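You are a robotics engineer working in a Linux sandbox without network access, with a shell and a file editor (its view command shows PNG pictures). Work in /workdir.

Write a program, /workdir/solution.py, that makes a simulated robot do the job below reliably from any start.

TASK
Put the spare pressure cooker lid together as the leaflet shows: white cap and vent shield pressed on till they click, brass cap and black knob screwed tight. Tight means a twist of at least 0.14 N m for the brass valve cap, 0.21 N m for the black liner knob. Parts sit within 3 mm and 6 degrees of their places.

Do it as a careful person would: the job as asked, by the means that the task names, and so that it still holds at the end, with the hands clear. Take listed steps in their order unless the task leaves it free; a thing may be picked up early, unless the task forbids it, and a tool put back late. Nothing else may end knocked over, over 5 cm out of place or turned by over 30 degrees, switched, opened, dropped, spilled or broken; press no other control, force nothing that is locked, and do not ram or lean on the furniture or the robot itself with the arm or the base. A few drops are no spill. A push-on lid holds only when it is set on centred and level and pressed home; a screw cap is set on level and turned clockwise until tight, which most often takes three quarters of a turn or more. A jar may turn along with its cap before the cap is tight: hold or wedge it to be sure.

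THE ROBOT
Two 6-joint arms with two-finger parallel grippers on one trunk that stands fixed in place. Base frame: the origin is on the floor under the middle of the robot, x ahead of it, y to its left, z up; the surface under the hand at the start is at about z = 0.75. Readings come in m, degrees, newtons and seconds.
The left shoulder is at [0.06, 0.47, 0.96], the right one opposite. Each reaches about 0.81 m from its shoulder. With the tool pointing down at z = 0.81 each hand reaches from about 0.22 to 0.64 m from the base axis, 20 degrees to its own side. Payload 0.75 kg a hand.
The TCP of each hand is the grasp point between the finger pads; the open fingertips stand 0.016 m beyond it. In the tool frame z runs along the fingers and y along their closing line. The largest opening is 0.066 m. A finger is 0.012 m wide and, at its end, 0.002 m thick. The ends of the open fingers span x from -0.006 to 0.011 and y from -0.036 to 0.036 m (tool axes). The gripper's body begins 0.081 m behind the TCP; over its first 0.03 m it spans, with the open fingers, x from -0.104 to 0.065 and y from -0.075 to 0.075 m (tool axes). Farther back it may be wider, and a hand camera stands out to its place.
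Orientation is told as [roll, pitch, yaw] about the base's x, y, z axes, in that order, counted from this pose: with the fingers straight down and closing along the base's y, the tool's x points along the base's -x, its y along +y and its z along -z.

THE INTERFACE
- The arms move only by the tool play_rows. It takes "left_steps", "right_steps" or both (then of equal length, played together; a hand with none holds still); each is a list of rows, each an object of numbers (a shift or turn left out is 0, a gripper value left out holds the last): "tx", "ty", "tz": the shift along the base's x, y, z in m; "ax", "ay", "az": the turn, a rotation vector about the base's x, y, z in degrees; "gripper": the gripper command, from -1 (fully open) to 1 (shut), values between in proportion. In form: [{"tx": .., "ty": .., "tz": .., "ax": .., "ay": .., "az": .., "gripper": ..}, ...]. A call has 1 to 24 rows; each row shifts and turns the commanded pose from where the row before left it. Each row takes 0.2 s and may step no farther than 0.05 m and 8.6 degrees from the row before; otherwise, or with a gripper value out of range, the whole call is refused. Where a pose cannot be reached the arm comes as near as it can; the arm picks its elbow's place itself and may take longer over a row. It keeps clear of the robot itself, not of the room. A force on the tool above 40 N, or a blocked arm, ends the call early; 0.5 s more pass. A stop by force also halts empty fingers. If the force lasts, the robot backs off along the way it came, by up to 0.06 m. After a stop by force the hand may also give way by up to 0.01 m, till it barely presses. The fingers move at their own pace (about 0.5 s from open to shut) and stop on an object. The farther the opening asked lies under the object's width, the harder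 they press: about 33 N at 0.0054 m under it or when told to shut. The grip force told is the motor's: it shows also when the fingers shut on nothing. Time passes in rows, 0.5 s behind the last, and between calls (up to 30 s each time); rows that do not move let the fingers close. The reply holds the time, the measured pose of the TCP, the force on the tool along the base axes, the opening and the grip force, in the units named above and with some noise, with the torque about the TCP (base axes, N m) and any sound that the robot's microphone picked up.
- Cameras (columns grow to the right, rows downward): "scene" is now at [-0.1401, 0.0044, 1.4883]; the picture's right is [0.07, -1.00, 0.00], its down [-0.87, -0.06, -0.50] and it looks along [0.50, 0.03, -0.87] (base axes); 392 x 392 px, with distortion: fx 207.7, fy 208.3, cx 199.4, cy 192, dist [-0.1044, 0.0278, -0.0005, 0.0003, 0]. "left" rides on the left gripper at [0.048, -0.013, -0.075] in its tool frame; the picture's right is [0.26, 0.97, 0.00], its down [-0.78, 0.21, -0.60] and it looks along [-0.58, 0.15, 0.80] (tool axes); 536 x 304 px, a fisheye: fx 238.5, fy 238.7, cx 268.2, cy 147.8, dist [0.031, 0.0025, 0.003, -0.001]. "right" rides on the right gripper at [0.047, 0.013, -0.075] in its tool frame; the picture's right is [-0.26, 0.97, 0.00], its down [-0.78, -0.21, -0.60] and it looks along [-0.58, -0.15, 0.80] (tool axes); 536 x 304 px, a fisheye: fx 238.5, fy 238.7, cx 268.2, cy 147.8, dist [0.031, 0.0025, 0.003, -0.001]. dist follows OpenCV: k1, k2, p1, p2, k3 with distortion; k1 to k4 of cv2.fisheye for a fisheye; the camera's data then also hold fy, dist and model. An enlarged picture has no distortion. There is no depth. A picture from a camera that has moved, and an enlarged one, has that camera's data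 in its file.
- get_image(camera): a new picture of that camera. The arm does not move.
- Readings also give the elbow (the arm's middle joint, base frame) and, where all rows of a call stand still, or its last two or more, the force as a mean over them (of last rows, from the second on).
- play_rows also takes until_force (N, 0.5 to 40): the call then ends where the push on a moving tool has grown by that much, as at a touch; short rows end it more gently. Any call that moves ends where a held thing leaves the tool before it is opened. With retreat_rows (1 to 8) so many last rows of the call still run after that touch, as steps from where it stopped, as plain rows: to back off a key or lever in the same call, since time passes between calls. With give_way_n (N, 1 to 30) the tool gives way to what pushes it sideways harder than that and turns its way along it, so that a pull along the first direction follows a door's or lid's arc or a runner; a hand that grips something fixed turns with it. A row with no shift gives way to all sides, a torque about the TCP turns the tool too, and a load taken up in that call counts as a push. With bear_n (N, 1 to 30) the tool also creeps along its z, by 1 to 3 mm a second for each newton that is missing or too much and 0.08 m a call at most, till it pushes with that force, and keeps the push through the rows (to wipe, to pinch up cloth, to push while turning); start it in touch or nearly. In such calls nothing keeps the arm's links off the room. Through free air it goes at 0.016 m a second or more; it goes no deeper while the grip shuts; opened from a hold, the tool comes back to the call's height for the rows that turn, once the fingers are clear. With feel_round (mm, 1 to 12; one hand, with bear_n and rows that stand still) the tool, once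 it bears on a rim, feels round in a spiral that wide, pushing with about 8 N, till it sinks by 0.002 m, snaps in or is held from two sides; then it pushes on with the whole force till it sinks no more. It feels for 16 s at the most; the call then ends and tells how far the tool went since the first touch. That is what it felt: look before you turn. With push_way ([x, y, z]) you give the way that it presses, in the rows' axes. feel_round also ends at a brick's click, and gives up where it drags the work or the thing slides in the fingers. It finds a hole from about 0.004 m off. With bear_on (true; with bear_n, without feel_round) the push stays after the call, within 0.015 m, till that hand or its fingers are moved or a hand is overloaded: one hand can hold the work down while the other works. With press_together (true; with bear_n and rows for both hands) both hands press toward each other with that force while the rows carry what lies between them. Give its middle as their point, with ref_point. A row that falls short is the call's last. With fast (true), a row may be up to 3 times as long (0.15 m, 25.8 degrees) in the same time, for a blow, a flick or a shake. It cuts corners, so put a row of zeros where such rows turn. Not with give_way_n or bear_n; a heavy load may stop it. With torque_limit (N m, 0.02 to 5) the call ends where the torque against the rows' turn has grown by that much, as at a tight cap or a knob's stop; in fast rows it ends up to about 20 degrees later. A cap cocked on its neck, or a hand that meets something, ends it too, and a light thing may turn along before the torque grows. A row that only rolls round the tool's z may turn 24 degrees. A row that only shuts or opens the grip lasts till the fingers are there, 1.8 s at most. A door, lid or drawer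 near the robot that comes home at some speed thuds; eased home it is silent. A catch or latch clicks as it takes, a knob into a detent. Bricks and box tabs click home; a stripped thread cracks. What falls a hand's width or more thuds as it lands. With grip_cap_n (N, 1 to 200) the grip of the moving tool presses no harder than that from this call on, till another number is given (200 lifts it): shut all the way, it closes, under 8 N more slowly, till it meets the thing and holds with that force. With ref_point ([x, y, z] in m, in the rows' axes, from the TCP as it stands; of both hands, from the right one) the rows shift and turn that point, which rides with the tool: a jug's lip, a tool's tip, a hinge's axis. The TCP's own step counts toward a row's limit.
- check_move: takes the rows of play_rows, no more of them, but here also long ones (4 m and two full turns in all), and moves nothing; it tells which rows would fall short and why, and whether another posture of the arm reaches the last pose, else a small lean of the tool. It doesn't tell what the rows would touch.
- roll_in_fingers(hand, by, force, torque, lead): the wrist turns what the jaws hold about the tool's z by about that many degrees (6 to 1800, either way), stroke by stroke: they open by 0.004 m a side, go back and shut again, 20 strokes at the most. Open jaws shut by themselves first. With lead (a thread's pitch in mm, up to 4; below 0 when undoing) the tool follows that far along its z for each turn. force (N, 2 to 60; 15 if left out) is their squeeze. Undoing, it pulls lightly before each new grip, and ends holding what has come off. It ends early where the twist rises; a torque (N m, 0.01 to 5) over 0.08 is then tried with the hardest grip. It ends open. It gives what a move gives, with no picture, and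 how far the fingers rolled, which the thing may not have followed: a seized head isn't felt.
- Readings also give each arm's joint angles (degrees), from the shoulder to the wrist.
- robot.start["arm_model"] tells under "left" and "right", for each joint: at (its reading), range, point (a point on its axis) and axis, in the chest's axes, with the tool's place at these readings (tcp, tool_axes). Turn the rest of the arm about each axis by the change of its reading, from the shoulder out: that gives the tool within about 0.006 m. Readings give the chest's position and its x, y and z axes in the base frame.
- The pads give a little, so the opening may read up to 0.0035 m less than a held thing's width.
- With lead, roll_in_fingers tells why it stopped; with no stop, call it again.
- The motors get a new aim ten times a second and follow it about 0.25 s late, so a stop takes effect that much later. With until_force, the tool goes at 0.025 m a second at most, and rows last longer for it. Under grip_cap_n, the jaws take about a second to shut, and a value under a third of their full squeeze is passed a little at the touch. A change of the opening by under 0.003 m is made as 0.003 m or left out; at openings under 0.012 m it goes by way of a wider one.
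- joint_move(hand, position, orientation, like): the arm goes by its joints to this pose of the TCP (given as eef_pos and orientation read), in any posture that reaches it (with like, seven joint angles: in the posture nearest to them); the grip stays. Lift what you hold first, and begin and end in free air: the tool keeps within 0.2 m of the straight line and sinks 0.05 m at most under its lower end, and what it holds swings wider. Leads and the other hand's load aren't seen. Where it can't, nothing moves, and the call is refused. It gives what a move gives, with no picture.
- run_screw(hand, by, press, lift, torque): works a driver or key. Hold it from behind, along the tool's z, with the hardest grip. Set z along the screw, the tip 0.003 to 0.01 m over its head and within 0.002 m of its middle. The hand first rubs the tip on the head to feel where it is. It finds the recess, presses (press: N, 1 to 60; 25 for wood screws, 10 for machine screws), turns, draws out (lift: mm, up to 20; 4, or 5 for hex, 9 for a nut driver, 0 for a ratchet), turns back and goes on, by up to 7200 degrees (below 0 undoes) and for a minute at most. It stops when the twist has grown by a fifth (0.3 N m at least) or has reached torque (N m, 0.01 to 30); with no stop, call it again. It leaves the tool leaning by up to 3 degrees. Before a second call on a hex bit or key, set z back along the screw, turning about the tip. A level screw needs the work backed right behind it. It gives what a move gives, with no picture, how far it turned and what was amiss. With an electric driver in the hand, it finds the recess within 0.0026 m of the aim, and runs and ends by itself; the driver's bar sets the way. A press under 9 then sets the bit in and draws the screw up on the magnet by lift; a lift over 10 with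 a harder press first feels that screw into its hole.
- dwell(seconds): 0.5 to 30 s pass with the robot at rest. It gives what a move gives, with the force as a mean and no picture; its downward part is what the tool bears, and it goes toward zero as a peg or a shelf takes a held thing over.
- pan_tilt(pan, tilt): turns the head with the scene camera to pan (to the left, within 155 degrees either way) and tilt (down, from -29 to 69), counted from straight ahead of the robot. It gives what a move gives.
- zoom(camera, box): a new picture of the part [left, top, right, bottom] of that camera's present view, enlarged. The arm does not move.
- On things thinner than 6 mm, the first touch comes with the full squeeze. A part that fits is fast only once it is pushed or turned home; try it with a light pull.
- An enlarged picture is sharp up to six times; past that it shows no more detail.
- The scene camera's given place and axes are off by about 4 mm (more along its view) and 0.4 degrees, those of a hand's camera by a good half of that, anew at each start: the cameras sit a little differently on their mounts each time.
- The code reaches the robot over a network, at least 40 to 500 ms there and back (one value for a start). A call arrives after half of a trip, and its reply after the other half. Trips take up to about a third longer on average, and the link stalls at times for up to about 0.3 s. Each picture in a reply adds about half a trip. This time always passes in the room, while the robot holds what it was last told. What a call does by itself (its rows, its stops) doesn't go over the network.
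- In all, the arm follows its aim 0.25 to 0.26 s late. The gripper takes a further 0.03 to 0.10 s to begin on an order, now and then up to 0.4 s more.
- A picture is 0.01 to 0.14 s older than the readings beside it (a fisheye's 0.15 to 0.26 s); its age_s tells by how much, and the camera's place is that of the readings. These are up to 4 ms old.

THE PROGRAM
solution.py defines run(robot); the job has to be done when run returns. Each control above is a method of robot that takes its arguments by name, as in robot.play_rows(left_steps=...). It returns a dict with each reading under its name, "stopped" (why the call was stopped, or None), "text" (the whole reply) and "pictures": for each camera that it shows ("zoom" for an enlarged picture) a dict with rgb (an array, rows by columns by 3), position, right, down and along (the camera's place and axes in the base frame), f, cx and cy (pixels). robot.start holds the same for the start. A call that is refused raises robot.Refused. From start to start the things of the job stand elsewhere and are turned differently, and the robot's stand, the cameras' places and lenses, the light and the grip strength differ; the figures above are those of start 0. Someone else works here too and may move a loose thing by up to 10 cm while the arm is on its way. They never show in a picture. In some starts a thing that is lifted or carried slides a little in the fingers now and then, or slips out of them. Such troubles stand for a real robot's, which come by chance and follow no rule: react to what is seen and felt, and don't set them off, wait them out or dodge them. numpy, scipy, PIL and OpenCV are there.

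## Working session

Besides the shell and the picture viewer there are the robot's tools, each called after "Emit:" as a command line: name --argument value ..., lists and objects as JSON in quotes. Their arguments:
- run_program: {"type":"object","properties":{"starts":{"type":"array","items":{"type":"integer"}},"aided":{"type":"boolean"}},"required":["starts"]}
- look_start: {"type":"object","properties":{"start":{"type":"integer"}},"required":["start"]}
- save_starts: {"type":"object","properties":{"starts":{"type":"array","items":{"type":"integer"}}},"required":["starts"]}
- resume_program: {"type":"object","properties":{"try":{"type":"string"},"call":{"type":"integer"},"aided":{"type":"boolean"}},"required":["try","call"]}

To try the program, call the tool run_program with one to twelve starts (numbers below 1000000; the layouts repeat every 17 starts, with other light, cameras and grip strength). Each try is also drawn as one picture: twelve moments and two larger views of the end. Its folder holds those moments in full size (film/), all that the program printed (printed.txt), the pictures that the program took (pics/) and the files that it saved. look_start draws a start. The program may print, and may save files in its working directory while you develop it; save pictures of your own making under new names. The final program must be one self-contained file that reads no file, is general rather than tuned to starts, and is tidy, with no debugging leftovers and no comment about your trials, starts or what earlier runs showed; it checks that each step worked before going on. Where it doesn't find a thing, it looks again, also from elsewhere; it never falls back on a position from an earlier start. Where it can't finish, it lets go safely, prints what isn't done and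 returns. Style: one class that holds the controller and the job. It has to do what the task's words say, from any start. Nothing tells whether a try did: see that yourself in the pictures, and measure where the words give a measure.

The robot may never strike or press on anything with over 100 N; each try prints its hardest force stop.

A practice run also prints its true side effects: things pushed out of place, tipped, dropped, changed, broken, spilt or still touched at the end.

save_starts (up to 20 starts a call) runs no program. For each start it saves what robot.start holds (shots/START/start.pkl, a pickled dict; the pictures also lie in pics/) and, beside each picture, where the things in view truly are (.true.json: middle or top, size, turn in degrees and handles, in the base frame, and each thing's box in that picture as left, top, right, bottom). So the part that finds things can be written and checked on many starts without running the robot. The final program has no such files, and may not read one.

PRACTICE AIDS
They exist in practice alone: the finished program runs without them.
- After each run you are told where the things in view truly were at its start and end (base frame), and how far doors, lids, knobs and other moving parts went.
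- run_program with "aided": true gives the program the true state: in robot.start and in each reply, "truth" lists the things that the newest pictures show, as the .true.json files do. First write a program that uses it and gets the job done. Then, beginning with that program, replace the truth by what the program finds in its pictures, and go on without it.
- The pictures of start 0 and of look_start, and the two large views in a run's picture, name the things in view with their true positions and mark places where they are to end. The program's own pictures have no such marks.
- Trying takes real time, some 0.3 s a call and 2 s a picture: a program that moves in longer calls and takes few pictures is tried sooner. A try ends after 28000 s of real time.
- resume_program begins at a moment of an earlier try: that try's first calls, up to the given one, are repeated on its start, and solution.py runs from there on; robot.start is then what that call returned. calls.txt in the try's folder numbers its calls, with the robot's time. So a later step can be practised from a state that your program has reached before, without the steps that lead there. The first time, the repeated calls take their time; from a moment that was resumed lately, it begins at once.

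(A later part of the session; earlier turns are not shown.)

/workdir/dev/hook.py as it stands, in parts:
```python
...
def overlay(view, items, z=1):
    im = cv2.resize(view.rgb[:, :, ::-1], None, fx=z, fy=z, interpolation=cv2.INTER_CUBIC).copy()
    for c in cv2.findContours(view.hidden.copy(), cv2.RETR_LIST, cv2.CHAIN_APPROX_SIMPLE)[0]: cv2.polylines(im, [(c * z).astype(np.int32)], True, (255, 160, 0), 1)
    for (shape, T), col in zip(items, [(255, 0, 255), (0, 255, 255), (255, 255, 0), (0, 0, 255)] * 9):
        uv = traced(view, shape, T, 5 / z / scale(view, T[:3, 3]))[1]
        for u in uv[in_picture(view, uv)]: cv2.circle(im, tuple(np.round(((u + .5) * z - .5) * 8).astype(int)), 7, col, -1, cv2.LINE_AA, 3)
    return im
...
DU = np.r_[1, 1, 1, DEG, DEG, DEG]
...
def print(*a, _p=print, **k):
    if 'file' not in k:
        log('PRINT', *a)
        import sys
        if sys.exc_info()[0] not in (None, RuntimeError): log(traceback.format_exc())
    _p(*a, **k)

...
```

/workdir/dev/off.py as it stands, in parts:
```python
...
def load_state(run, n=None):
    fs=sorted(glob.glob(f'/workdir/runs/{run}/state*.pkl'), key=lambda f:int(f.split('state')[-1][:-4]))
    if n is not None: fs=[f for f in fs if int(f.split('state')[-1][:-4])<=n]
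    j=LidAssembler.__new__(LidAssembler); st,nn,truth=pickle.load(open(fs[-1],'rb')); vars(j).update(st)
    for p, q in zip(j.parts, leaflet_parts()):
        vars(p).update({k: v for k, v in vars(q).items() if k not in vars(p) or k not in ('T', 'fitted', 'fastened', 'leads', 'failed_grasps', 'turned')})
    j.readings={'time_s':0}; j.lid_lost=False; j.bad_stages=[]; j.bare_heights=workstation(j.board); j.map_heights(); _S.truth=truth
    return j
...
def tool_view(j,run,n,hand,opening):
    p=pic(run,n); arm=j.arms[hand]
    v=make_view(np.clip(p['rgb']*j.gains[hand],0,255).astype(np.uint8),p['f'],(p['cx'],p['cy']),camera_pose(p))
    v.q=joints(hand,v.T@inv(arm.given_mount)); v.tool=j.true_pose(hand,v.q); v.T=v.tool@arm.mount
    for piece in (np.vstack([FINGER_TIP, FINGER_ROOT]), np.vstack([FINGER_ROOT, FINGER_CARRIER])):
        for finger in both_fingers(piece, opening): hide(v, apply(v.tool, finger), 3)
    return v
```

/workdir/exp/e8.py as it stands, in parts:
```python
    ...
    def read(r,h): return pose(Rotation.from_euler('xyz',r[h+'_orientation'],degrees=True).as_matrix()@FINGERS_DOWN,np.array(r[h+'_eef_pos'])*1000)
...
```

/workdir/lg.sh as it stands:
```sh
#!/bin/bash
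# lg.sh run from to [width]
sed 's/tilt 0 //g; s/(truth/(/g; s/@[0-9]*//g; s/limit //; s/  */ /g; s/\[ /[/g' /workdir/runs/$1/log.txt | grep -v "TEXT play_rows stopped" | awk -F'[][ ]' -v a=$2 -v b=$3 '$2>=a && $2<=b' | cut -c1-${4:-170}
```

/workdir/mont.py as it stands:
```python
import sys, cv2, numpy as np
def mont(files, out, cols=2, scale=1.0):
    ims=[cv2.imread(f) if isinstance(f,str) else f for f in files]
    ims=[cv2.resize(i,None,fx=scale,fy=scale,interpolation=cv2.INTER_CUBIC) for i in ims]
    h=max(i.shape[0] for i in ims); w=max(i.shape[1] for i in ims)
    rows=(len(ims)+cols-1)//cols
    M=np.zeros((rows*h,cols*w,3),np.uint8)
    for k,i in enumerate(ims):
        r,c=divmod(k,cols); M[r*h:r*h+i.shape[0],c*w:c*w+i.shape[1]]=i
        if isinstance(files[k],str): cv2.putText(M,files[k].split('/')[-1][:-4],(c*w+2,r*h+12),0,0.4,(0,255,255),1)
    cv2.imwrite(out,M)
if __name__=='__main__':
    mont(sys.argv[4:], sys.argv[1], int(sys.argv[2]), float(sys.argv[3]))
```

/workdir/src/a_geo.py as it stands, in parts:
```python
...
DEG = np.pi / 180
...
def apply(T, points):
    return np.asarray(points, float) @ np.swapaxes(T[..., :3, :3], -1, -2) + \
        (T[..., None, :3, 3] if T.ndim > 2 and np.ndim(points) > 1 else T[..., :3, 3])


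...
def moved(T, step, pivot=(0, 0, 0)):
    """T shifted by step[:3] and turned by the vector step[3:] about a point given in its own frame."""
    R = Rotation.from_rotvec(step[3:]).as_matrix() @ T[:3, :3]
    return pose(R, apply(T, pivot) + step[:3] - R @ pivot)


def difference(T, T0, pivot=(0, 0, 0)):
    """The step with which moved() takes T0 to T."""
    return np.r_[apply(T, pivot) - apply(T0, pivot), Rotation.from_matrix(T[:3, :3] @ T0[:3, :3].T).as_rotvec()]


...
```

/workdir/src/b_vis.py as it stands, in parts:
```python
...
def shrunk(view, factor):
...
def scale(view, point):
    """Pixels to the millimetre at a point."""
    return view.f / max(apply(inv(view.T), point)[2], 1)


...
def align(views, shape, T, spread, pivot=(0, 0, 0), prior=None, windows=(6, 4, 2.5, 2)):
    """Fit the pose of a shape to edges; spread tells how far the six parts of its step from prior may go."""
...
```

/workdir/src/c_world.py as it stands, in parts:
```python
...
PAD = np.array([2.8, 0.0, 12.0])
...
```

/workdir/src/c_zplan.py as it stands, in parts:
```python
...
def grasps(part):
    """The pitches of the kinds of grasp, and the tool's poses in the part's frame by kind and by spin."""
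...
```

Emit:
run_program --starts '[119,120,121,122,126,127,128,129,132,133,134,135]' --aided true

```text
start 119: the program ran to its end; ended at 1662 s after 927 calls; force stops 0; side effects: none; picture: runs/041_start119/film.png
truly, at the start (base frame, m): red float middle [0.37, 0.121, 0.762], turned -53.0 degrees; safety valve plunger middle [0.347, -0.219, 0.763], turned -154.0 degrees; blue sealing ring middle [0.603, 0.408, 0.772], turned 79.0 degrees; aluminum liner plate middle [0.648, -0.308, 0.771], turned -8.0 degrees; white float cap middle [0.395, 0.038, 0.769], turned 148.0 degrees; brass valve cap middle [0.456, -0.164, 0.776], turned 66.0 degrees; vent shield middle [0.347, -0.237, 0.762], turned 35.0 degrees; black liner knob middle [0.366, -0.382, 0.76], turned -46.0 degrees; spare cooker lid middle [0.538, 0.03, 0.797], turned -90.0 degrees; green prep board middle [0.563, 0.03, 0.762], turned -90.0 degrees
truly, at the end (base frame, m): red float middle [0.553, -0.005, 0.811], turned -61.0 degrees; safety valve plunger middle [0.473, 0.043, 0.811], turned 128.0 degrees; blue sealing ring middle [0.525, 0.042, 0.808], turned 59.0 degrees; aluminum liner plate middle [0.525, 0.042, 0.815], turned -90.0 degrees; white float cap middle [0.553, -0.005, 0.823], turned 168.0 degrees; brass valve cap middle [0.472, 0.043, 0.816], turned 19.0 degrees; vent shield middle [0.558, 0.085, 0.811], turned -20.0 degrees; black liner knob middle [0.524, 0.042, 0.834], turned -107.0 degrees; tray divider middle [0.373, 0.791, 0.788], turned -90.0 degrees; tray divider middle [0.338, 0.791, 0.788], turned -90.0 degrees
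plunger: the vent shield is no longer where it was
plunger: the vent shield is no longer where it was
sealing ring: the left arm was stopped: stopped in row 7 (left hand): the held thing left the tool; the commanded pose is now the measured one
The lid is put together.

start 120: the program ran to its end; ended at 1544 s after 797 calls; force stops 0; side effects: none; picture: runs/041_start120/film.png
truly, at the start (base frame, m): red float middle [0.377, -0.099, 0.762], turned 85.0 degrees; safety valve plunger middle [0.381, -0.285, 0.763], turned -165.0 degrees; blue sealing ring middle [0.544, 0.285, 0.772], turned -171.0 degrees; aluminum liner plate middle [0.607, -0.395, 0.771], turned 14.0 degrees; white float cap middle [0.351, -0.028, 0.76], turned 63.0 degrees; brass valve cap middle [0.341, 0.013, 0.764], turned 46.0 degrees; vent shield middle [0.349, -0.231, 0.762], turned 52.0 degrees; black liner knob middle [0.414, -0.365, 0.772], turned -112.0 degrees; spare cooker lid middle [0.538, -0.07, 0.797], turned -90.0 degrees; green prep board middle [0.563, -0.07, 0.762], turned -90.0 degrees
truly, at the end (base frame, m): red float middle [0.55, -0.136, 0.811], turned 134.0 degrees; safety valve plunger middle [0.47, -0.086, 0.811], turned -57.0 degrees; blue sealing ring middle [0.521, -0.089, 0.808], turned 119.0 degrees; aluminum liner plate middle [0.521, -0.089, 0.815], turned -92.0 degrees; white float cap middle [0.55, -0.136, 0.823], turned -179.0 degrees; brass valve cap middle [0.47, -0.087, 0.816], turned 59.0 degrees; vent shield middle [0.556, -0.046, 0.811], turned -42.0 degrees; black liner knob middle [0.522, -0.089, 0.834], turned -22.0 degrees; tray divider middle [0.373, 0.691, 0.788], turned -90.0 degrees; tray divider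 middle [0.338, 0.691, 0.788], turned -90.0 degrees; linen tray middle [0.583, 0.691, 0.775], turned -90.0 degrees
The lid is put together.

start 121: the program ran to its end; ended at 1825 s after 896 calls; force stops 0; side effects: none; picture: runs/041_start121/film.png
truly, at the start (base frame, m): red float middle [0.341, 0.161, 0.762], turned 95.0 degrees; safety valve plunger middle [0.423, -0.325, 0.775], turned 126.0 degrees; blue sealing ring middle [0.661, 0.367, 0.772], turned 90.0 degrees; aluminum liner plate middle [0.585, -0.216, 0.771], turned -82.0 degrees; white float cap middle [0.356, 0.26, 0.757], turned -56.0 degrees; brass valve cap middle [0.36, -0.128, 0.763], turned 89.0 degrees; vent shield middle [0.379, -0.364, 0.762], turned 127.0 degrees; black liner knob middle [0.444, -0.44, 0.76], turned 176.0 degrees; spare cooker lid middle [0.538, 0.03, 0.797], turned -90.0 degrees; green prep board middle [0.563, 0.03, 0.762], turned -90.0 degrees
truly, at the end (base frame, m): red float middle [0.542, -0.009, 0.811], turned 10.0 degrees; blue sealing ring middle [0.518, 0.04, 0.808], turned 24.0 degrees; aluminum liner plate middle [0.518, 0.04, 0.815], turned -96.0 degrees; white float cap middle [0.542, -0.009, 0.823], turned 90.0 degrees; brass valve cap middle [0.466, 0.046, 0.816], turned -72.0 degrees; vent shield middle [0.555, 0.079, 0.811], turned -121.0 degrees; black liner knob middle [0.518, 0.04, 0.834], turned -114.0 degrees; tray divider middle [0.373, 0.791, 0.788], turned -90.0 degrees; tray divider middle [0.338, 0.791, 0.788], turned -90.0 degrees
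sealing ring: the sealing ring is no longer where it was
The lid is put together.

start 122: the program ran to its end; ended at 1377 s after 784 calls; force stops 0; side effects: none; picture: runs/041_start122/film.png
truly, at the start (base frame, m): red float middle [0.385, -0.194, 0.762], turned -102.0 degrees; safety valve plunger middle [0.389, -0.453, 0.755], turned -10.0 degrees; blue sealing ring middle [0.559, 0.216, 0.772], turned -4.0 degrees; aluminum liner plate middle [0.637, -0.375, 0.771], turned 123.0 degrees; white float cap middle [0.368, -0.035, 0.757], turned 120.0 degrees; brass valve cap middle [0.338, -0.221, 0.764], turned 54.0 degrees; vent shield middle [0.482, -0.277, 0.774], turned -9.0 degrees; black liner knob middle [0.353, -0.132, 0.76], turned -109.0 degrees; spare cooker lid middle [0.538, -0.02, 0.797], turned -90.0 degrees; green prep board middle [0.563, -0.02, 0.762], turned -90.0 degrees
truly, at the end (base frame, m): red float middle [0.554, -0.074, 0.811], turned 180.0 degrees; blue sealing ring middle [0.523, -0.03, 0.808], turned -46.0 degrees; aluminum liner plate middle [0.523, -0.03, 0.815], turned -87.0 degrees; white float cap middle [0.554, -0.074, 0.823], turned 162.0 degrees; brass valve cap middle [0.47, -0.032, 0.816], turned 148.0 degrees; vent shield middle [0.552, 0.015, 0.811], turned 77.0 degrees; black liner knob middle [0.522, -0.03, 0.834], turned -56.0 degrees; tray divider middle [0.373, 0.741, 0.788], turned -90.0 degrees; tray divider middle [0.338, 0.741, 0.788], turned -90.0 degrees; linen tray middle [0.583, 0.741, 0.775], turned -90.0 degrees
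The lid is put together.

start 126: the program ran to its end; ended at 1694 s after 843 calls; force stops 0; side effects: none; picture: runs/041_start126/film.png
truly, at the start (base frame, m): red float middle [0.479, 0.032, 0.774], turned -16.0 degrees; safety valve plunger middle [0.515, -0.011, 0.775], turned 35.0 degrees; blue sealing ring middle [0.611, 0.181, 0.772], turned 12.0 degrees; aluminum liner plate middle [0.628, -0.392, 0.771], turned -90.0 degrees; white float cap middle [0.345, -0.117, 0.76], turned -115.0 degrees; brass valve cap middle [0.4, -0.506, 0.776], turned 86.0 degrees; vent shield middle [0.353, -0.229, 0.762], turned -165.0 degrees; black liner knob middle [0.406, -0.366, 0.772], turned 168.0 degrees; spare cooker lid middle [0.538, -0.17, 0.797], turned -90.0 degrees; green prep board middle [0.563, -0.17, 0.762], turned -90.0 degrees
truly, at the end (base frame, m): red float middle [0.541, -0.222, 0.811], turned 9.0 degrees; safety valve plunger middle [0.469, -0.163, 0.811], turned 110.0 degrees; blue sealing ring middle [0.519, -0.172, 0.808], turned -19.0 degrees; aluminum liner plate middle [0.519, -0.172, 0.815], turned -101.0 degrees; white float cap middle [0.541, -0.222, 0.823], turned -56.0 degrees; brass valve cap middle [0.468, -0.163, 0.816], turned 179.0 degrees; vent shield middle [0.559, -0.134, 0.811], turned -69.0 degrees; black liner knob middle [0.52, -0.172, 0.834], turned 92.0 degrees; tray divider middle [0.373, 0.591, 0.788], turned -90.0 degrees; tray divider middle [0.338, 0.591, 0.788], turned -90.0 degrees; linen tray middle [0.583, 0.591, 0.775], turned -90.0 degrees
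sealing ring: the left arm was stopped: stopped in row 6 (left hand): the held thing left the tool; the commanded pose is now the measured one
The lid is put together.

start 127: the program ran to its end; ended at 1324 s after 714 calls; force stops 0; side effects: none; picture: runs/041_start127/film.png
truly, at the start (base frame, m): red float middle [0.337, 0.018, 0.762], turned -12.0 degrees; safety valve plunger middle [0.359, -0.123, 0.763], turned 50.0 degrees; blue sealing ring middle [0.598, 0.185, 0.772], turned 165.0 degrees; aluminum liner plate middle [0.61, -0.441, 0.771], turned 142.0 degrees; white float cap middle [0.396, -0.119, 0.769], turned -134.0 degrees; brass valve cap middle [0.371, -0.3, 0.763], turned 86.0 degrees; vent shield middle [0.43, -0.23, 0.774], turned -128.0 degrees; black liner knob middle [0.367, -0.411, 0.76], turned 7.0 degrees; spare cooker lid middle [0.538, -0.07, 0.797], turned -90.0 degrees; green prep board middle [0.563, -0.07, 0.762], turned -90.0 degrees
truly, at the end (base frame, m): red float middle [0.551, -0.133, 0.811], turned 4.0 degrees; safety valve plunger middle [0.47, -0.086, 0.811], turned 112.0 degrees; blue sealing ring middle [0.521, -0.087, 0.808], turned 127.0 degrees; aluminum liner plate middle [0.521, -0.086, 0.815], turned -90.0 degrees; white float cap middle [0.551, -0.133, 0.823], turned -87.0 degrees; brass valve cap middle [0.47, -0.086, 0.816], turned -19.0 degrees; vent shield middle [0.554, -0.043, 0.811], turned -91.0 degrees; black liner knob middle [0.522, -0.086, 0.834], turned 113.0 degrees; tray divider middle [0.373, 0.691, 0.788], turned -90.0 degrees; tray divider middle [0.338, 0.691, 0.788], turned -90.0 degrees; linen tray middle [0.583, 0.691, 0.775], turned -90.0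 degrees
The lid is put together.

start 128: the program ran to its end; ended at 1616 s after 880 calls; force stops 0; side effects: none; picture: runs/041_start128/film.png
truly, at the start (base frame, m): red float middle [0.355, 0.22, 0.762], turned -163.0 degrees; safety valve plunger middle [0.368, -0.183, 0.755], turned 87.0 degrees; blue sealing ring middle [0.558, 0.363, 0.772], turned -117.0 degrees; aluminum liner plate middle [0.608, -0.304, 0.771], turned 101.0 degrees; white float cap middle [0.401, 0.08, 0.769], turned 110.0 degrees; brass valve cap middle [0.356, 0.025, 0.764], turned 92.0 degrees; vent shield middle [0.357, -0.264, 0.762], turned -61.0 degrees; black liner knob middle [0.457, -0.167, 0.772], turned 141.0 degrees; spare cooker lid middle [0.538, 0.03, 0.797], turned -90.0 degrees; green prep board middle [0.563, 0.03, 0.762], turned -90.0 degrees
truly, at the end (base frame, m): red float middle [0.532, -0.01, 0.811], turned 76.0 degrees; safety valve plunger middle [0.461, 0.052, 0.811], turned -117.0 degrees; blue sealing ring middle [0.512, 0.042, 0.808], turned 157.0 degrees; aluminum liner plate middle [0.512, 0.041, 0.815], turned -102.0 degrees; white float cap middle [0.532, -0.01, 0.823], turned 34.0 degrees; brass valve cap middle [0.461, 0.052, 0.816], turned -98.0 degrees; vent shield middle [0.552, 0.077, 0.811], turned 34.0 degrees; black liner knob middle [0.512, 0.041, 0.834], turned 70.0 degrees; tray divider middle [0.373, 0.791, 0.788], turned -90.0 degrees; tray divider middle [0.338, 0.791, 0.788], turned -90.0 degrees
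sealing ring: the sealing ring is no longer where it was
The lid is put together.

start 129: the program ran to its end; ended at 1694 s after 903 calls; force stops 0; side effects: none; picture: runs/041_start129/film.png
truly, at the start (base frame, m): red float middle [0.373, -0.02, 0.756], turned 93.0 degrees; safety valve plunger middle [0.381, 0.039, 0.763], turned 77.0 degrees; blue sealing ring middle [0.569, 0.405, 0.772], turned -81.0 degrees; aluminum liner plate middle [0.642, -0.252, 0.771], turned -1.0 degrees; white float cap middle [0.415, 0.183, 0.769], turned 122.0 degrees; brass valve cap middle [0.36, 0.096, 0.763], turned -84.0 degrees; vent shield middle [0.342, -0.106, 0.762], turned 168.0 degrees; black liner knob middle [0.349, -0.295, 0.76], turned 152.0 degrees; spare cooker lid middle [0.538, 0.03, 0.797], turned -90.0 degrees; green prep board middle [0.563, 0.03, 0.762], turned -90.0 degrees
truly, at the end (base frame, m): red float middle [0.539, -0.014, 0.811], turned 8.0 degrees; safety valve plunger middle [0.466, 0.046, 0.811], turned 22.0 degrees; blue sealing ring middle [0.516, 0.037, 0.808], turned -163.0 degrees; aluminum liner plate middle [0.518, 0.037, 0.815], turned -100.0 degrees; white float cap middle [0.539, -0.014, 0.823], turned 36.0 degrees; brass valve cap middle [0.466, 0.046, 0.816], turned 118.0 degrees; vent shield middle [0.556, 0.074, 0.811], turned -172.0 degrees; black liner knob middle [0.517, 0.037, 0.834], turned -137.0 degrees; tray divider middle [0.373, 0.791, 0.788], turned -90.0 degrees; tray divider middle [0.338, 0.791, 0.788], turned -90.0 degrees
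red float: the red float is no longer where it was
brass cap: the brass cap sits badly in the fingers
The lid is put together.

start 132: the program ran to its end; ended at 1936 s after 972 calls; force stops 0; side effects: none; picture: runs/041_start132/film.png
truly, at the start (base frame, m): red float middle [0.402, 0.014, 0.774], turned -37.0 degrees; safety valve plunger middle [0.355, -0.053, 0.763], turned 103.0 degrees; blue sealing ring middle [0.618, 0.403, 0.772], turned 67.0 degrees; aluminum liner plate middle [0.592, -0.196, 0.771], turned -12.0 degrees; white float cap middle [0.363, 0.289, 0.757], turned 166.0 degrees; brass valve cap middle [0.411, -0.209, 0.776], turned 144.0 degrees; vent shield middle [0.435, -0.284, 0.774], turned -22.0 degrees; black liner knob middle [0.355, -0.104, 0.76], turned 43.0 degrees; spare cooker lid middle [0.538, 0.03, 0.797], turned -90.0 degrees; green prep board middle [0.563, 0.03, 0.762], turned -90.0 degrees
truly, at the end (base frame, m): red float middle [0.56, -0.003, 0.811], turned -8.0 degrees; safety valve plunger middle [0.478, 0.041, 0.811], turned 105.0 degrees; blue sealing ring middle [0.529, 0.042, 0.808], turned -10.0 degrees; aluminum liner plate middle [0.53, 0.042, 0.815], turned -89.0 degrees; white float cap middle [0.56, -0.003, 0.823], turned 127.0 degrees; brass valve cap middle [0.477, 0.042, 0.816], turned -125.0 degrees; vent shield middle [0.561, 0.087, 0.811], turned 83.0 degrees; black liner knob middle [0.529, 0.042, 0.834], turned 45.0 degrees; tray divider middle [0.373, 0.791, 0.788], turned -90.0 degrees; tray divider middle [0.338, 0.791, 0.788], turned -90.0 degrees
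liner plate: the liner plate does not go into its seat
The lid is put together.

start 133: the program ran to its end; ended at 1612 s after 842 calls; force stops 0; side effects: none; picture: runs/041_start133/film.png
truly, at the start (base frame, m): red float middle [0.498, 0.072, 0.774], turned -84.0 degrees; safety valve plunger middle [0.369, -0.183, 0.763], turned 125.0 degrees; blue sealing ring middle [0.542, 0.258, 0.772], turned -107.0 degrees; aluminum liner plate middle [0.538, -0.342, 0.771], turned 172.0 degrees; white float cap middle [0.359, -0.14, 0.757], turned 75.0 degrees; brass valve cap middle [0.455, -0.528, 0.763], turned 9.0 degrees; vent shield middle [0.341, -0.236, 0.762], turned 59.0 degrees; black liner knob middle [0.36, -0.401, 0.76], turned -87.0 degrees; spare cooker lid middle [0.538, -0.07, 0.797], turned -90.0 degrees; green prep board middle [0.563, -0.07, 0.762], turned -90.0 degrees
truly, at the end (base frame, m): red float middle [0.552, -0.122, 0.811], turned 122.0 degrees; safety valve plunger middle [0.468, -0.082, 0.811], turned -145.0 degrees; blue sealing ring middle [0.518, -0.079, 0.808], turned -161.0 degrees; aluminum liner plate middle [0.519, -0.078, 0.815], turned -85.0 degrees; white float cap middle [0.552, -0.122, 0.823], turned -20.0 degrees; brass valve cap middle [0.467, -0.082, 0.816], turned 80.0 degrees; vent shield middle [0.548, -0.032, 0.811], turned -43.0 degrees; black liner knob middle [0.519, -0.078, 0.834], turned 174.0 degrees; tray divider middle [0.373, 0.691, 0.788], turned -90.0 degrees; tray divider middle [0.338, 0.691, 0.788], turned -90.0 degrees; linen tray middle [0.583, 0.691, 0.775], turned -90.0 degrees
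The lid is put together.

start 134: the program ran to its end; ended at 1690 s after 907 calls; force stops 0; side effects: none; picture: runs/041_start134/film.png
truly, at the start (base frame, m): red float middle [0.374, -0.076, 0.762], turned 112.0 degrees; safety valve plunger middle [0.352, 0.006, 0.763], turned -178.0 degrees; blue sealing ring middle [0.608, 0.349, 0.772], turned -175.0 degrees; aluminum liner plate middle [0.576, -0.344, 0.771], turned 36.0 degrees; white float cap middle [0.453, 0.289, 0.769], turned 69.0 degrees; brass valve cap middle [0.36, -0.264, 0.763], turned -84.0 degrees; vent shield middle [0.427, -0.191, 0.774], turned -31.0 degrees; black liner knob middle [0.354, -0.187, 0.76], turned 62.0 degrees; spare cooker lid middle [0.538, 0.03, 0.797], turned -90.0 degrees; green prep board middle [0.563, 0.03, 0.762], turned -90.0 degrees
truly, at the end (base frame, m): red float middle [0.546, -0.005, 0.811], turned 164.0 degrees; safety valve plunger middle [0.468, 0.045, 0.811], turned 148.0 degrees; blue sealing ring middle [0.519, 0.043, 0.808], turned 123.0 degrees; aluminum liner plate middle [0.52, 0.042, 0.815], turned -92.0 degrees; white float cap middle [0.546, -0.005, 0.823], turned -25.0 degrees; brass valve cap middle [0.467, 0.045, 0.816], turned 89.0 degrees; vent shield middle [0.553, 0.084, 0.811], turned 35.0 degrees; black liner knob middle [0.519, 0.042, 0.834], turned 132.0 degrees; tray divider middle [0.373, 0.791, 0.788], turned -90.0 degrees; tray divider middle [0.338, 0.791, 0.788], turned -90.0 degrees
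liner plate: the right arm was stopped: stopped in row 5 (right hand): the held thing left the tool; the commanded pose is now the measured one
The lid is put together.

start 135: the program ran to its end; ended at 1471 s after 836 calls; force stops 0; side effects: none; picture: runs/041_start135/film.png
truly, at the start (base frame, m): red float middle [0.36, -0.053, 0.762], turned 103.0 degrees; safety valve plunger middle [0.386, -0.269, 0.763], turned 148.0 degrees; blue sealing ring middle [0.599, 0.295, 0.772], turned 93.0 degrees; aluminum liner plate middle [0.683, -0.389, 0.771], turned -173.0 degrees; white float cap middle [0.381, -0.017, 0.757], turned 171.0 degrees; brass valve cap middle [0.455, -0.372, 0.776], turned 113.0 degrees; vent shield middle [0.366, -0.317, 0.763], turned 86.0 degrees; black liner knob middle [0.435, -0.501, 0.767], turned 106.0 degrees; spare cooker lid middle [0.538, -0.07, 0.797], turned -90.0 degrees; green prep board middle [0.563, -0.07, 0.762], turned -90.0 degrees
truly, at the end (base frame, m): red float middle [0.55, -0.136, 0.811], turned 140.0 degrees; safety valve plunger middle [0.473, -0.083, 0.811], turned -107.0 degrees; blue sealing ring middle [0.523, -0.087, 0.808], turned 27.0 degrees; aluminum liner plate middle [0.524, -0.087, 0.815], turned -94.0 degrees; white float cap middle [0.55, -0.136, 0.823], turned -159.0 degrees; brass valve cap middle [0.472, -0.083, 0.816], turned 55.0 degrees; vent shield middle [0.56, -0.046, 0.811], turned -78.0 degrees; black liner knob middle [0.524, -0.087, 0.834], turned -159.0 degrees; tray divider middle [0.373, 0.691, 0.788], turned -90.0 degrees; tray divider middle [0.338, 0.691, 0.788], turned -90.0 degrees; linen tray middle [0.583, 0.691, 0.775], turned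 -90.0 degrees
The lid is put together.
```

```bash
cd /workdir && grep -H "STOPPED.*left the tool" runs/0[34]*/log.txt | cut -c1-110; for r in 041_start119 041_start126 041_start134 035_start94 033_start76; do n=$(grep "STOPPED.*left the tool" runs/$r/log.txt | head -1 | sed 's/^\[\([0-9]*\).*/\1/'); echo "== $r"; ./lg.sh $r 1 $n 150 | grep PLAN | tail -1; ./lg.sh $r $((n-4)) $((n+9)) 120 | grep -v "PLAN\|PRINT\|RECOVER\|STOPPED"; done
```

```text
runs/033_start76/log.txt:[587 1109s] STOPPED play_rows stopped in row 10 (right hand): the held thing left the
runs/035_start94/log.txt:[663 1156s] STOPPED play_rows stopped in row 15 (left hand): the held thing left the 
runs/039_start103/log.txt:[461 791s] STOPPED play_rows stopped in row 7 (left hand): the held thing left the t
runs/039_start103/log.txt:[479 819s] STOPPED play_rows stopped in row 7 (left hand): the held thing left the t
runs/041_start119/log.txt:[508 901s] STOPPED play_rows stopped in row 7 (left hand): the held thing left the t
runs/041_start126/log.txt:[459 907s] STOPPED play_rows stopped in row 6 (left hand): the held thing left the t
runs/041_start134/log.txt:[525 973s] STOPPED play_rows stopped in row 5 (right hand): the held thing left the 
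== 041_start119
[495 881s] PLAN sealing ring left last pitch 25 q pick [-14. 34. 100. 34. 48. -105.] put [-40. 43. 73. 20. 45. -46.] [532.6 29.6 802.3] lean 0.3 az 10
[506 898s] settle 2x 0.6 [-0.2 0.2 0.9 0.1 0.1 -0.3] 
[507 899s] fingers 0.0 -> 9.9 F 26.0
[511 904s] fingers 26.3 -> 25.8 F 0.0
[511 904s] released ( [600. 403. 772.] yaw 75.0 )
[515 912s] inspect sealing ring True [602.7 403. 773.2] lean 0.2 ( [600. 403. 772.] yaw 75.0 )
[516 913s] fingers 26.3 -> 25.8 F 0.1
== 041_start126
[442 879s] PLAN sealing ring left stage pitch 10 q pick [-29. 45. 72. -10. 58. 66.] put [-50. 39. 86. -1. 45. 3.] [470. 135. 762.] lean 0.0 az -104 ya
[455 901s] settle 5x 0.6 [0.4 -0.3 0.5 0.1 -0.2 -0.1] 
[456 902s] fingers 0.0 -> 9.5 F 32.7
[458 905s] held 0.58 [-0.49 -0. 0.98 -0.25 -0.01 1.2 ]
[462 910s] fingers 26.3 -> 25.8 F 0.1
[462 910s] released ( [600. 178. 772.] yaw 8.0 )
[466 919s] inspect sealing ring True [601.8 181.3 773.5] lean 0.8 ( [600. 178. 772.] yaw 8.0 )
[467 921s] fingers 26.3 -> 25.8 F 0.0
== 041_start134
[510 945s] PLAN liner plate right stage pitch 10 q pick [15. 43. 79. -8. 51. 46.] put [58. 38. 91. 12. 47. -70.] [290. -45. 750.] lean 0.0 az -63 yaw 
[521 967s] settle 2x 0.6 [-0.5 -0.2 -0.2 -0.1 0. 0.4] 
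[522 969s] fingers 0.0 -> 25.5 F 27.8
[524 971s] held 0.80 [-0.4 -0.01 0.07 -0.05 -0.03 -0.26]
[529 977s] fingers 42.2 -> 41.8 F 0.0
[529 977s] released ( [572. -348. 771.] yaw 36.0 )
[532 982s] inspect liner plate True [571.7 -354.6 771.5] lean 0.1 ( [572. -348. 771.] yaw 36.0 )
[533 989s] fingers 42.2 -> 41.8 F 0.0
== 035_start94
[645 1119s] PLAN liner plate left last pitch 25 q pick [-60. 45. 80. -28. 40. 65.] put [-47. 49. 60. 13. 48. -30.] [519. 35. 807.5] lean 0.4 az 151 ya
[659 1149s] settle 1x [0.59 -0.23 0.55 -0.04 0.22 0.5 ]
[660 1150s] fingers 0.0 -> 24.8 F 32.7
[662 1152s] held 0.71 [0.83 0.16 -0.36 -0. 0.11 -0.42]
[664 1157s] fingers 42.2 -> 42.6 F 0.0
[664 1157s] released ( [359. -39. 793.] tilt 25 yaw -149.0 )
[669 1164s] inspect liner plate False ( [359. -39. 793.] tilt 25 yaw -149.0 )
== 033_start76
[576 1090s] PLAN liner plate right last pitch 15 q pick [18. 32. 102. 7. 32. -17.] put [40. 49. 59. 1. 58. -4.] [517.5 -80.4 806.9] lean 0.4 az 41 yaw
[583 1102s] settle 0x [-0.12 0.18 0.2 0.07 -0.14 0.1 ]
[584 1103s] fingers 0.0 -> 25.5 F 33.4
[586 1105s] held 0.83 [0.47 0.01 -0.03 0.04 -0.25 -0.13]
[589 1112s] fingers 42.2 -> 42.6 F 0.0
[589 1112s] released ( [524. -266. 795.] tilt 17 yaw -87.0 )
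[593 1118s] inspect liner plate False ( [524. -266. 795.] tilt 17 yaw -87.0 )
```

```bash
cd /workdir && for x in "119 vent.shield.is.no" "121 ring.is.no" "128 ring.is.no" "129 float.is.no"; do set -- $x; r=041_start$1; for n in $(grep "PRINT.*$2" runs/$r/log.txt | sed 's/^\[\([0-9]*\).*/\1/'); do echo "== $r"; ./lg.sh $r $((n-9)) $((n+14)) 130 | grep -v "PRINT\|RECOVER\|STOPPED\|board\|fingers" | head -7; done; done
```

```text
== 041_start119
[169 311s] inspect vent shield True [349.7 -236.1 764.8] lean 179.7 ( [347. -237. 762.] tilt 180 yaw 35.0 )
[169 311s] PLAN vent shield right stage pitch -130 q pick [13. 34. 122. 70. 55. -149.] put [57. 50. 79. 53. 26. 104.] [330. 77.5 7
[173 319s] loose 0.56 [1. 0.06 0.28 0.06 -0.09 0. ]
[175 321s] loose 0.34 [0.13 -0.11 0.06 0.11 -0.01 -0. ]
[183 337s] inspect plunger True [350.8 -218.8 765.1] lean 1.6 ( [347. -219. 763.] yaw -154.0 )
[183 337s] PLAN plunger right last pitch 40 q pick [53. 44. 85. -22. 84. 151.] put [56. 49. 65. -36. 36. 57.] [488.5 30. 798.8] le
[188 350s] inspect vent shield True [350. -235.9 764.8] lean 179.8 ( [347. -237. 762.] tilt 180 yaw 35.0 )
== 041_start119
[188 350s] inspect vent shield True [350. -235.9 764.8] lean 179.8 ( [347. -237. 762.] tilt 180 yaw 35.0 )
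[188 350s] PLAN vent shield right stage pitch -130 q pick [56. 49. 86. -31. 87. 152.] put [57. 50. 79. 53. 26. 104.] [330. 77.5 76
[193 363s] loose 0.14 [-0.05 -0.84 -0.11 -0.03 -0.97 0.01]
[202 385s] inspect plunger True [350.6 -218.5 765.6] lean 1.6 ( [347. -219. 763.] yaw -154.0 )
[202 385s] PLAN plunger right last pitch 40 q pick [53. 44. 85. -22. 84. 151.] put [56. 49. 65. -36. 36. 57.] [488.5 30. 798.8] le
[207 398s] inspect vent shield True [349.7 -236. 764.8] lean 179.8 ( [347. -237. 762.] tilt 180 yaw 35.0 )
[207 398s] PLAN vent shield right stage pitch -130 q pick [14. 38. 112. 56. 63. -147.] put [57. 50. 79. 53. 26. 104.] [330. 77.5 7
== 041_start121
[456 933s] lidfit 0.60 [0.22 -0.07 -0.04 -0.05 -0.09 -0.13]
[456 933s] SITS vent shield 0.2 score 0.66 col 1.00 [0. 0.2 0.2 0.2 -0.2 0. ] ( [564. 75. 811.] yaw -120.0 ) ( [527. 34. 797.] yaw
[456 933s] FITTED vent shield real 1085
[460 944s] inspect sealing ring True [664.2 371.7 773.5] lean 0.2 ( [661. 367. 772.] yaw 90.0 )
[460 944s] PLAN sealing ring left last pitch 20 q pick [-7. 41. 82. 21. 44. -58.] put [-40. 43. 71. 17. 52. -50.] [533. 35.7 801.9
[464 950s] loose 0.07 [0.51 -0.32 -0.38 0. 0.09 0. ]
[469 958s] inspect sealing ring False ( [614. 353. 772.] yaw 90.0 )
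== 041_start128
[468 861s] lower to 0.0 push 0 -> 0.3 [-0.2 0.2 0.3 0.1 0.1 0.1] F [-3.5 2.8 3.3] M [0.08 0.11 -0.09]
[469 862s] released ( [562. 70. 811.] yaw 34.0 )
[471 865s] lidfit 0.66 [0.37 -0.15 -0.07 0.05 -0.1 -0.24]
[471 865s] SITS vent shield 0.2 score 0.75 col 1.00 [0.2 -0. 0.2 0.2 -0.1 0. ] ( [562. 70. 811.] yaw 34.0 ) ( [521. 34. 797.] yaw 
[471 865s] FITTED vent shield real 1021
[473 870s] inspect sealing ring True [551.5 365.5 773.1] lean 0.9 ( [558. 363. 772.] yaw -117.0 )
[473 870s] PLAN sealing ring left last pitch 20 q pick [2. 43. 80. -18. 44. 51.] put [-40. 41. 74. 15. 49. -44.] [516.8 36.8 802.2
== 041_start129
[87 199s] inspect red float True [376.4 -22. 755.9] lean 90.3 ( [373. -20. 756.] tilt 90 yaw 93.0 )
[87 199s] PLAN red float right last pitch 60 q pick [66. 45. 85. -41. 43. -89.] put [33. 53. 70. 87. 30. -106.] [570.2 -14.7 799.3
[94 221s] loose 0.00 [-0.17 2.92 0.21 0. -0.09 -0.39]
[100 236s] inspect red float False ( [294. 29. 756.] tilt 90 yaw 84.0 )
```

```bash
cd /workdir && python3 mont.py tmp/m.jpg 4 0.6 runs/041_start119/v0173_loose.jpg runs/041_start119/v0175_loose.jpg runs/041_start119/v0193_loose.jpg $(ls runs/041_start119/v021*_loose.jpg | head -1); n=$(grep "PRINT.*sits badly" runs/041_start129/log.txt | sed 's/^\[\([0-9]*\).*/\1/'); ./lg.sh 041_start129 $((n-32)) $((n+45)) 150 | grep -v "board\|fingers\|settle\|lower\|loose"; echo; n=$(grep "PRINT.*does not go" runs/041_start132/log.txt | sed 's/^\[\([0-9]*\).*/\1/'); ./lg.sh 041_start132 $((n-110)) $((n+25)) 110 | grep -v "board\|fingers\|settle\|loose" | awk '/lower/{l=$0; next} {if(l) print l; l=""; print}'
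```

```text
[281 528s] released ( [486. 30. 811.] yaw 30.0 )
[283 530s] lidfit 0.55 [-0.16 -0.14 0.38 -0.11 0.16 -0.13]
[283 530s] SITS plunger 0.1 score 0.65 col 1.00 [0.1 -0.1 0.1 0.4 0.4 0. ] ( [486. 30. 811.] yaw 30.0 ) ( [538. 30. 797.] yaw -90.0 )
[283 530s] FITTED plunger real 580
[288 542s] inspect brass cap True [363.1 93.8 764.6] lean 89.4 ( [360. 96. 763.] tilt 89 yaw -84.0 )
[288 542s] PLAN brass cap left stage pitch -40 q pick [-70. 41. 104. 73. 50. -133.] put [-63. 44. 89. 30. 77. 35.] [330. 180. 750.] lean 0.0 az -64 ya
[299 561s] held 0.75 [0.26 0.17 0.36 0.03 -0.11 0.1 ]
[299 561s] RECOVER
[306 577s] held 0.72 [0.07 0.04 0.07 -0.1 0.26 -0.07]
[311 584s] released ( [330. 90. 763.] tilt 89 yaw 151.0 )
[315 596s] inspect brass cap True [332.8 88.8 765.3] lean 88.8 ( [330. 90. 763.] tilt 89 yaw 151.0 )
[315 596s] PLAN brass cap left last pitch 55 q pick [-39. 37. 100. -48. 47. -65.] put [-58. 45. 82. 77. 41. -109.] [487.9 28.8 807.2] lean 0.2 az 69 y
[326 614s] held 0.75 [1.23 0.2 0.57 0.41 0.36 -0.53]
[330 623s] held 0.75 [-0.04 0.02 0.23 0.07 0.17 -0.08]
[331 623s] lidfit 0.53 [1.23 -0.79 2.02 -0.36 -0.42 -0.17]
[334 626s] held 0.74 [0.01 0.01 -0.02 -0. -0.03 0.01]
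[335 626s] lidfit 0.53 [0.04 0.13 -0. -0.02 -0.01 -0.03]

[539 1088s] inspect liner plate True [292. 1.1 759.5] lean 0.1 ( [291. -2. 759.] yaw 119.0 )
[539 1088s] PLAN liner plate left last pitch 25 q pick [-54. 52. 66. -26. 70. 115.] put [-47. 55. 49. 17. 56. 
[545 1107s] lidfit 0.66 [0.15 0.13 -0.17 0.08 0.1 0.03]
[565 1140s] held 0.74 [0.74 -0.01 -0.5 -0.18 0.03 0.02]
[569 1151s] held 0.52 [-0.2 -0.07 0.08 0.19 -0.71 -0.34]
[570 1151s] lidfit 0.69 [0.14 -0.09 0.01 0. 0. 0.02]
[574 1156s] held 0.52 [-0.05 0.01 0.06 0.19 -0.05 0.48]
[575 1156s] lidfit 0.67 [-0.02 -0.17 0. 0. 0. 0.04]
[584 1172s] lower to 18.5 push 0 -> 24.6 [0.9 -0.5 24.6 -0.3 -0.1 -0.3] F [-7.3 7.2 5.6] M [-0.23 0.06 -0.19]
[586 1174s] held 0.52 [-0.08 0.03 0.2 0.37 0.81 0.42]
[587 1174s] lidfit 0.62 [0.43 -0.04 0.03 0. 0.01 0. ]
[598 1192s] lower to 21.0 push 0 -> 25.6 [0.6 -1. 25.6 -0.1 -0.2 -0.2] F [1.3 -0.6 5.5] M [0.23 0.29 0.02]
[600 1194s] held 0.51 [0.17 -0.07 -0.32 -0.18 0.08 -0.63]
[601 1194s] lidfit 0.54 [-0.25 0.09 -0.01 -0. -0. -0.02]
[612 1213s] lower to 21.0 push 0 -> 25.6 [-0.1 -0.7 25.6 0. -0.3 -0.4] F [1.3 -2.9 6.3] M [0.22 0.41 0.01]
[614 1214s] held 0.51 [0.09 -0.01 -0.16 -0.2 0.09 -0.55]
[615 1214s] lidfit 0.74 [0.37 0.08 0.02 -0. 0. -0.02]
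[624 1230s] lower to 21.0 push 0 -> 26.4 [1.3 -1.4 26.4 -0.4 -0.3 0.4] F [-4. 3.2 0.5] M [-0.06 0.06 0. ]
[626 1232s] held 0.53 [-0.03 0. 0.06 -0.22 -0.01 -0.43]
[627 1232s] lidfit 0.55 [-0.03 -0.09 -0. 0. -0. 0.02]
[638 1250s] lower to 21.0 push 0 -> 25.0 [-0.1 -1.1 25. -0.1 -0.1 -0.4] F [-11.7 13.5 0.3] M [-0.16 0.02 -0.11
[640 1252s] held 0.49 [-0.01 0. 0.04 -0.08 0.18 -0.12]
[641 1252s] lidfit 0.70 [-0.21 -0.06 -0.01 0. -0. 0.02]
[645 1260s] lower to 21.0 push 0 -> 25.7 [0.1 0.3 25.7 0.1 -0.2 -0.1] F [0. 0.5 2.7] M [0.08 0.29 0. ]
[646 1262s] PRINT liner plate: the liner plate does not go into its seat
[646 1262s] RECOVER
[652 1272s] held 0.50 [1.47 -0.06 2.19 0.29 0.22 0.62]
[657 1281s] lower to -2.0 push 0 -> -0.1 [0.7 -0.3 -0.1 0. 0.1 -0.1] F [-4.4 2.3 6.1] M [0.13 0.32 0.17]
[658 1283s] released ( [513. 311. 771.] yaw -24.0 )
[662 1292s] inspect liner plate True [510.9 315.5 769.8] lean 0.3 ( [513. 311. 771.] yaw -24.0 )
[662 1292s] PLAN liner plate left last pitch 25 q pick [-29. 37. 94. 33. 50. -103.] put [-46. 53. 52. 14. 53. 
[665 1299s] lidfit 0.68 [-0.09 -0.05 -0.09 0.02 -0.16 0.01]
```

View /workdir/tmp/m.jpg

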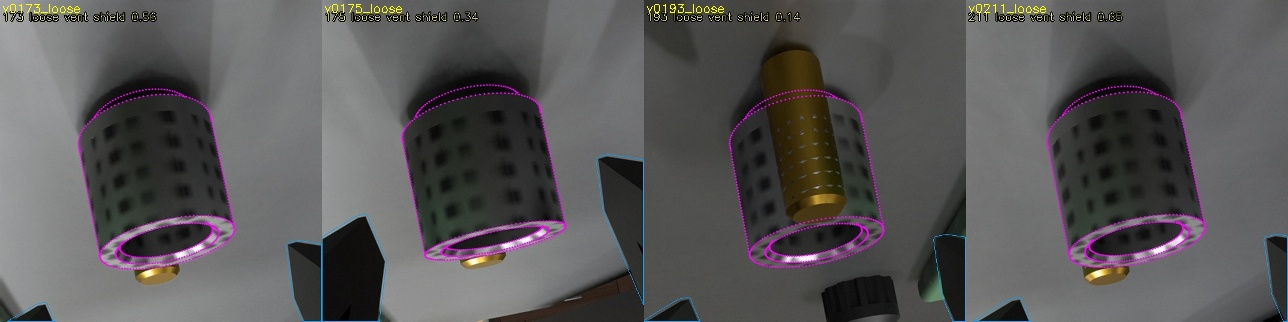

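```bash
cd /workdir && cat > tmp/h3.py <<'EOF'
exec(open('/workdir/dev/off.py').read())
run='041_start132'
j=load_state(run,560); pl=j.parts[6]
out=[]
for n in (565,569,574,652):
    v=tool_view(j,run,n,'left',25.); v.T=inv(v.tool)@v.T; v=shrunk(v,6/scale(v,PAD))
    if n==565:
        pitch,holds=grasps(pl); k=np.argmin(abs(pitch-25*DEG))
        best=max((align([v],pl.shape,inv(g),[1.5,.4,1.5,1.5*DEG,4.5*DEG,3*DEG],apply(g,PAD),None,(8,5,3,2,2)) for g in holds[k]),key=lambda f:f.score)
        known=best.T; pivot=apply(inv(known),PAD); print(best.score)
        out.append(overlay(v,[(pl.shape,known)])); continue
    res=[]
    for x in (-6,-3,0,3,6):
        for z in (-3,0,3,6):
            for k in (-3,-1.5,0,1.5,3):
                f=align([v],pl.shape,moved(known,np.r_[x,0,z,0,k*5*DEG,0],pivot),[6,.4,6,2*DEG,25*DEG,2*DEG],pivot,known,(8,5,3,2,2)); res.append(f)
    res.sort(key=lambda f:-f.score)
    f0=align([v],pl.shape,known,[1.5,.4,1.5,1.5*DEG,4.5*DEG,1.5*DEG],pivot,known,(8,5,3,2,2))
    print(n,round(f0.score,2),(difference(f0.T,known,pivot)/DU).round(1),[(round(f.score,2),(difference(f.T,known,pivot)/DU).round(1)) for f in res[:2]])
    out.append(overlay(v,[(pl.shape,f0.T),(pl.shape,res[0].T)]))
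cv2.imwrite('m.jpg',np.vstack([np.hstack([cv2.resize(o,(520,520)) for o in out[k:k+2]]) for k in (0,2)]))
EOF
cd tmp; python3 h3.py
```

```text
0.7367617987610733
569 0.52 [-0.2 -0.1  0.1  0.2 -0.7 -0.3] [(np.float64(0.52), array([-0.2, -0.1,  0.1, -0. , -0.7, -0.8])), (np.float64(0.52), array([-0.3, -0. ,  0.2,  0.1, -0.7, -0.4]))]
574 0.52 [-0.3 -0.   0.2  0.4 -0.8  0.2] [(np.float64(0.53), array([-0.3, -0. ,  0.3,  0.3, -0.8,  0.2])), (np.float64(0.51), array([-0.1, -0.1, -0.1,  0.3, -0.7, -0.3]))]
652 0.49 [ 1.3 -0.1  2.2  0.5  0.6 -0.1] [(np.float64(0.51), array([ 1. , -0. ,  2.9,  0.3,  0.5, -0. ])), (np.float64(0.51), array([ 1. , -0. ,  2.9,  0.5,  0.5,  0.5]))]
```

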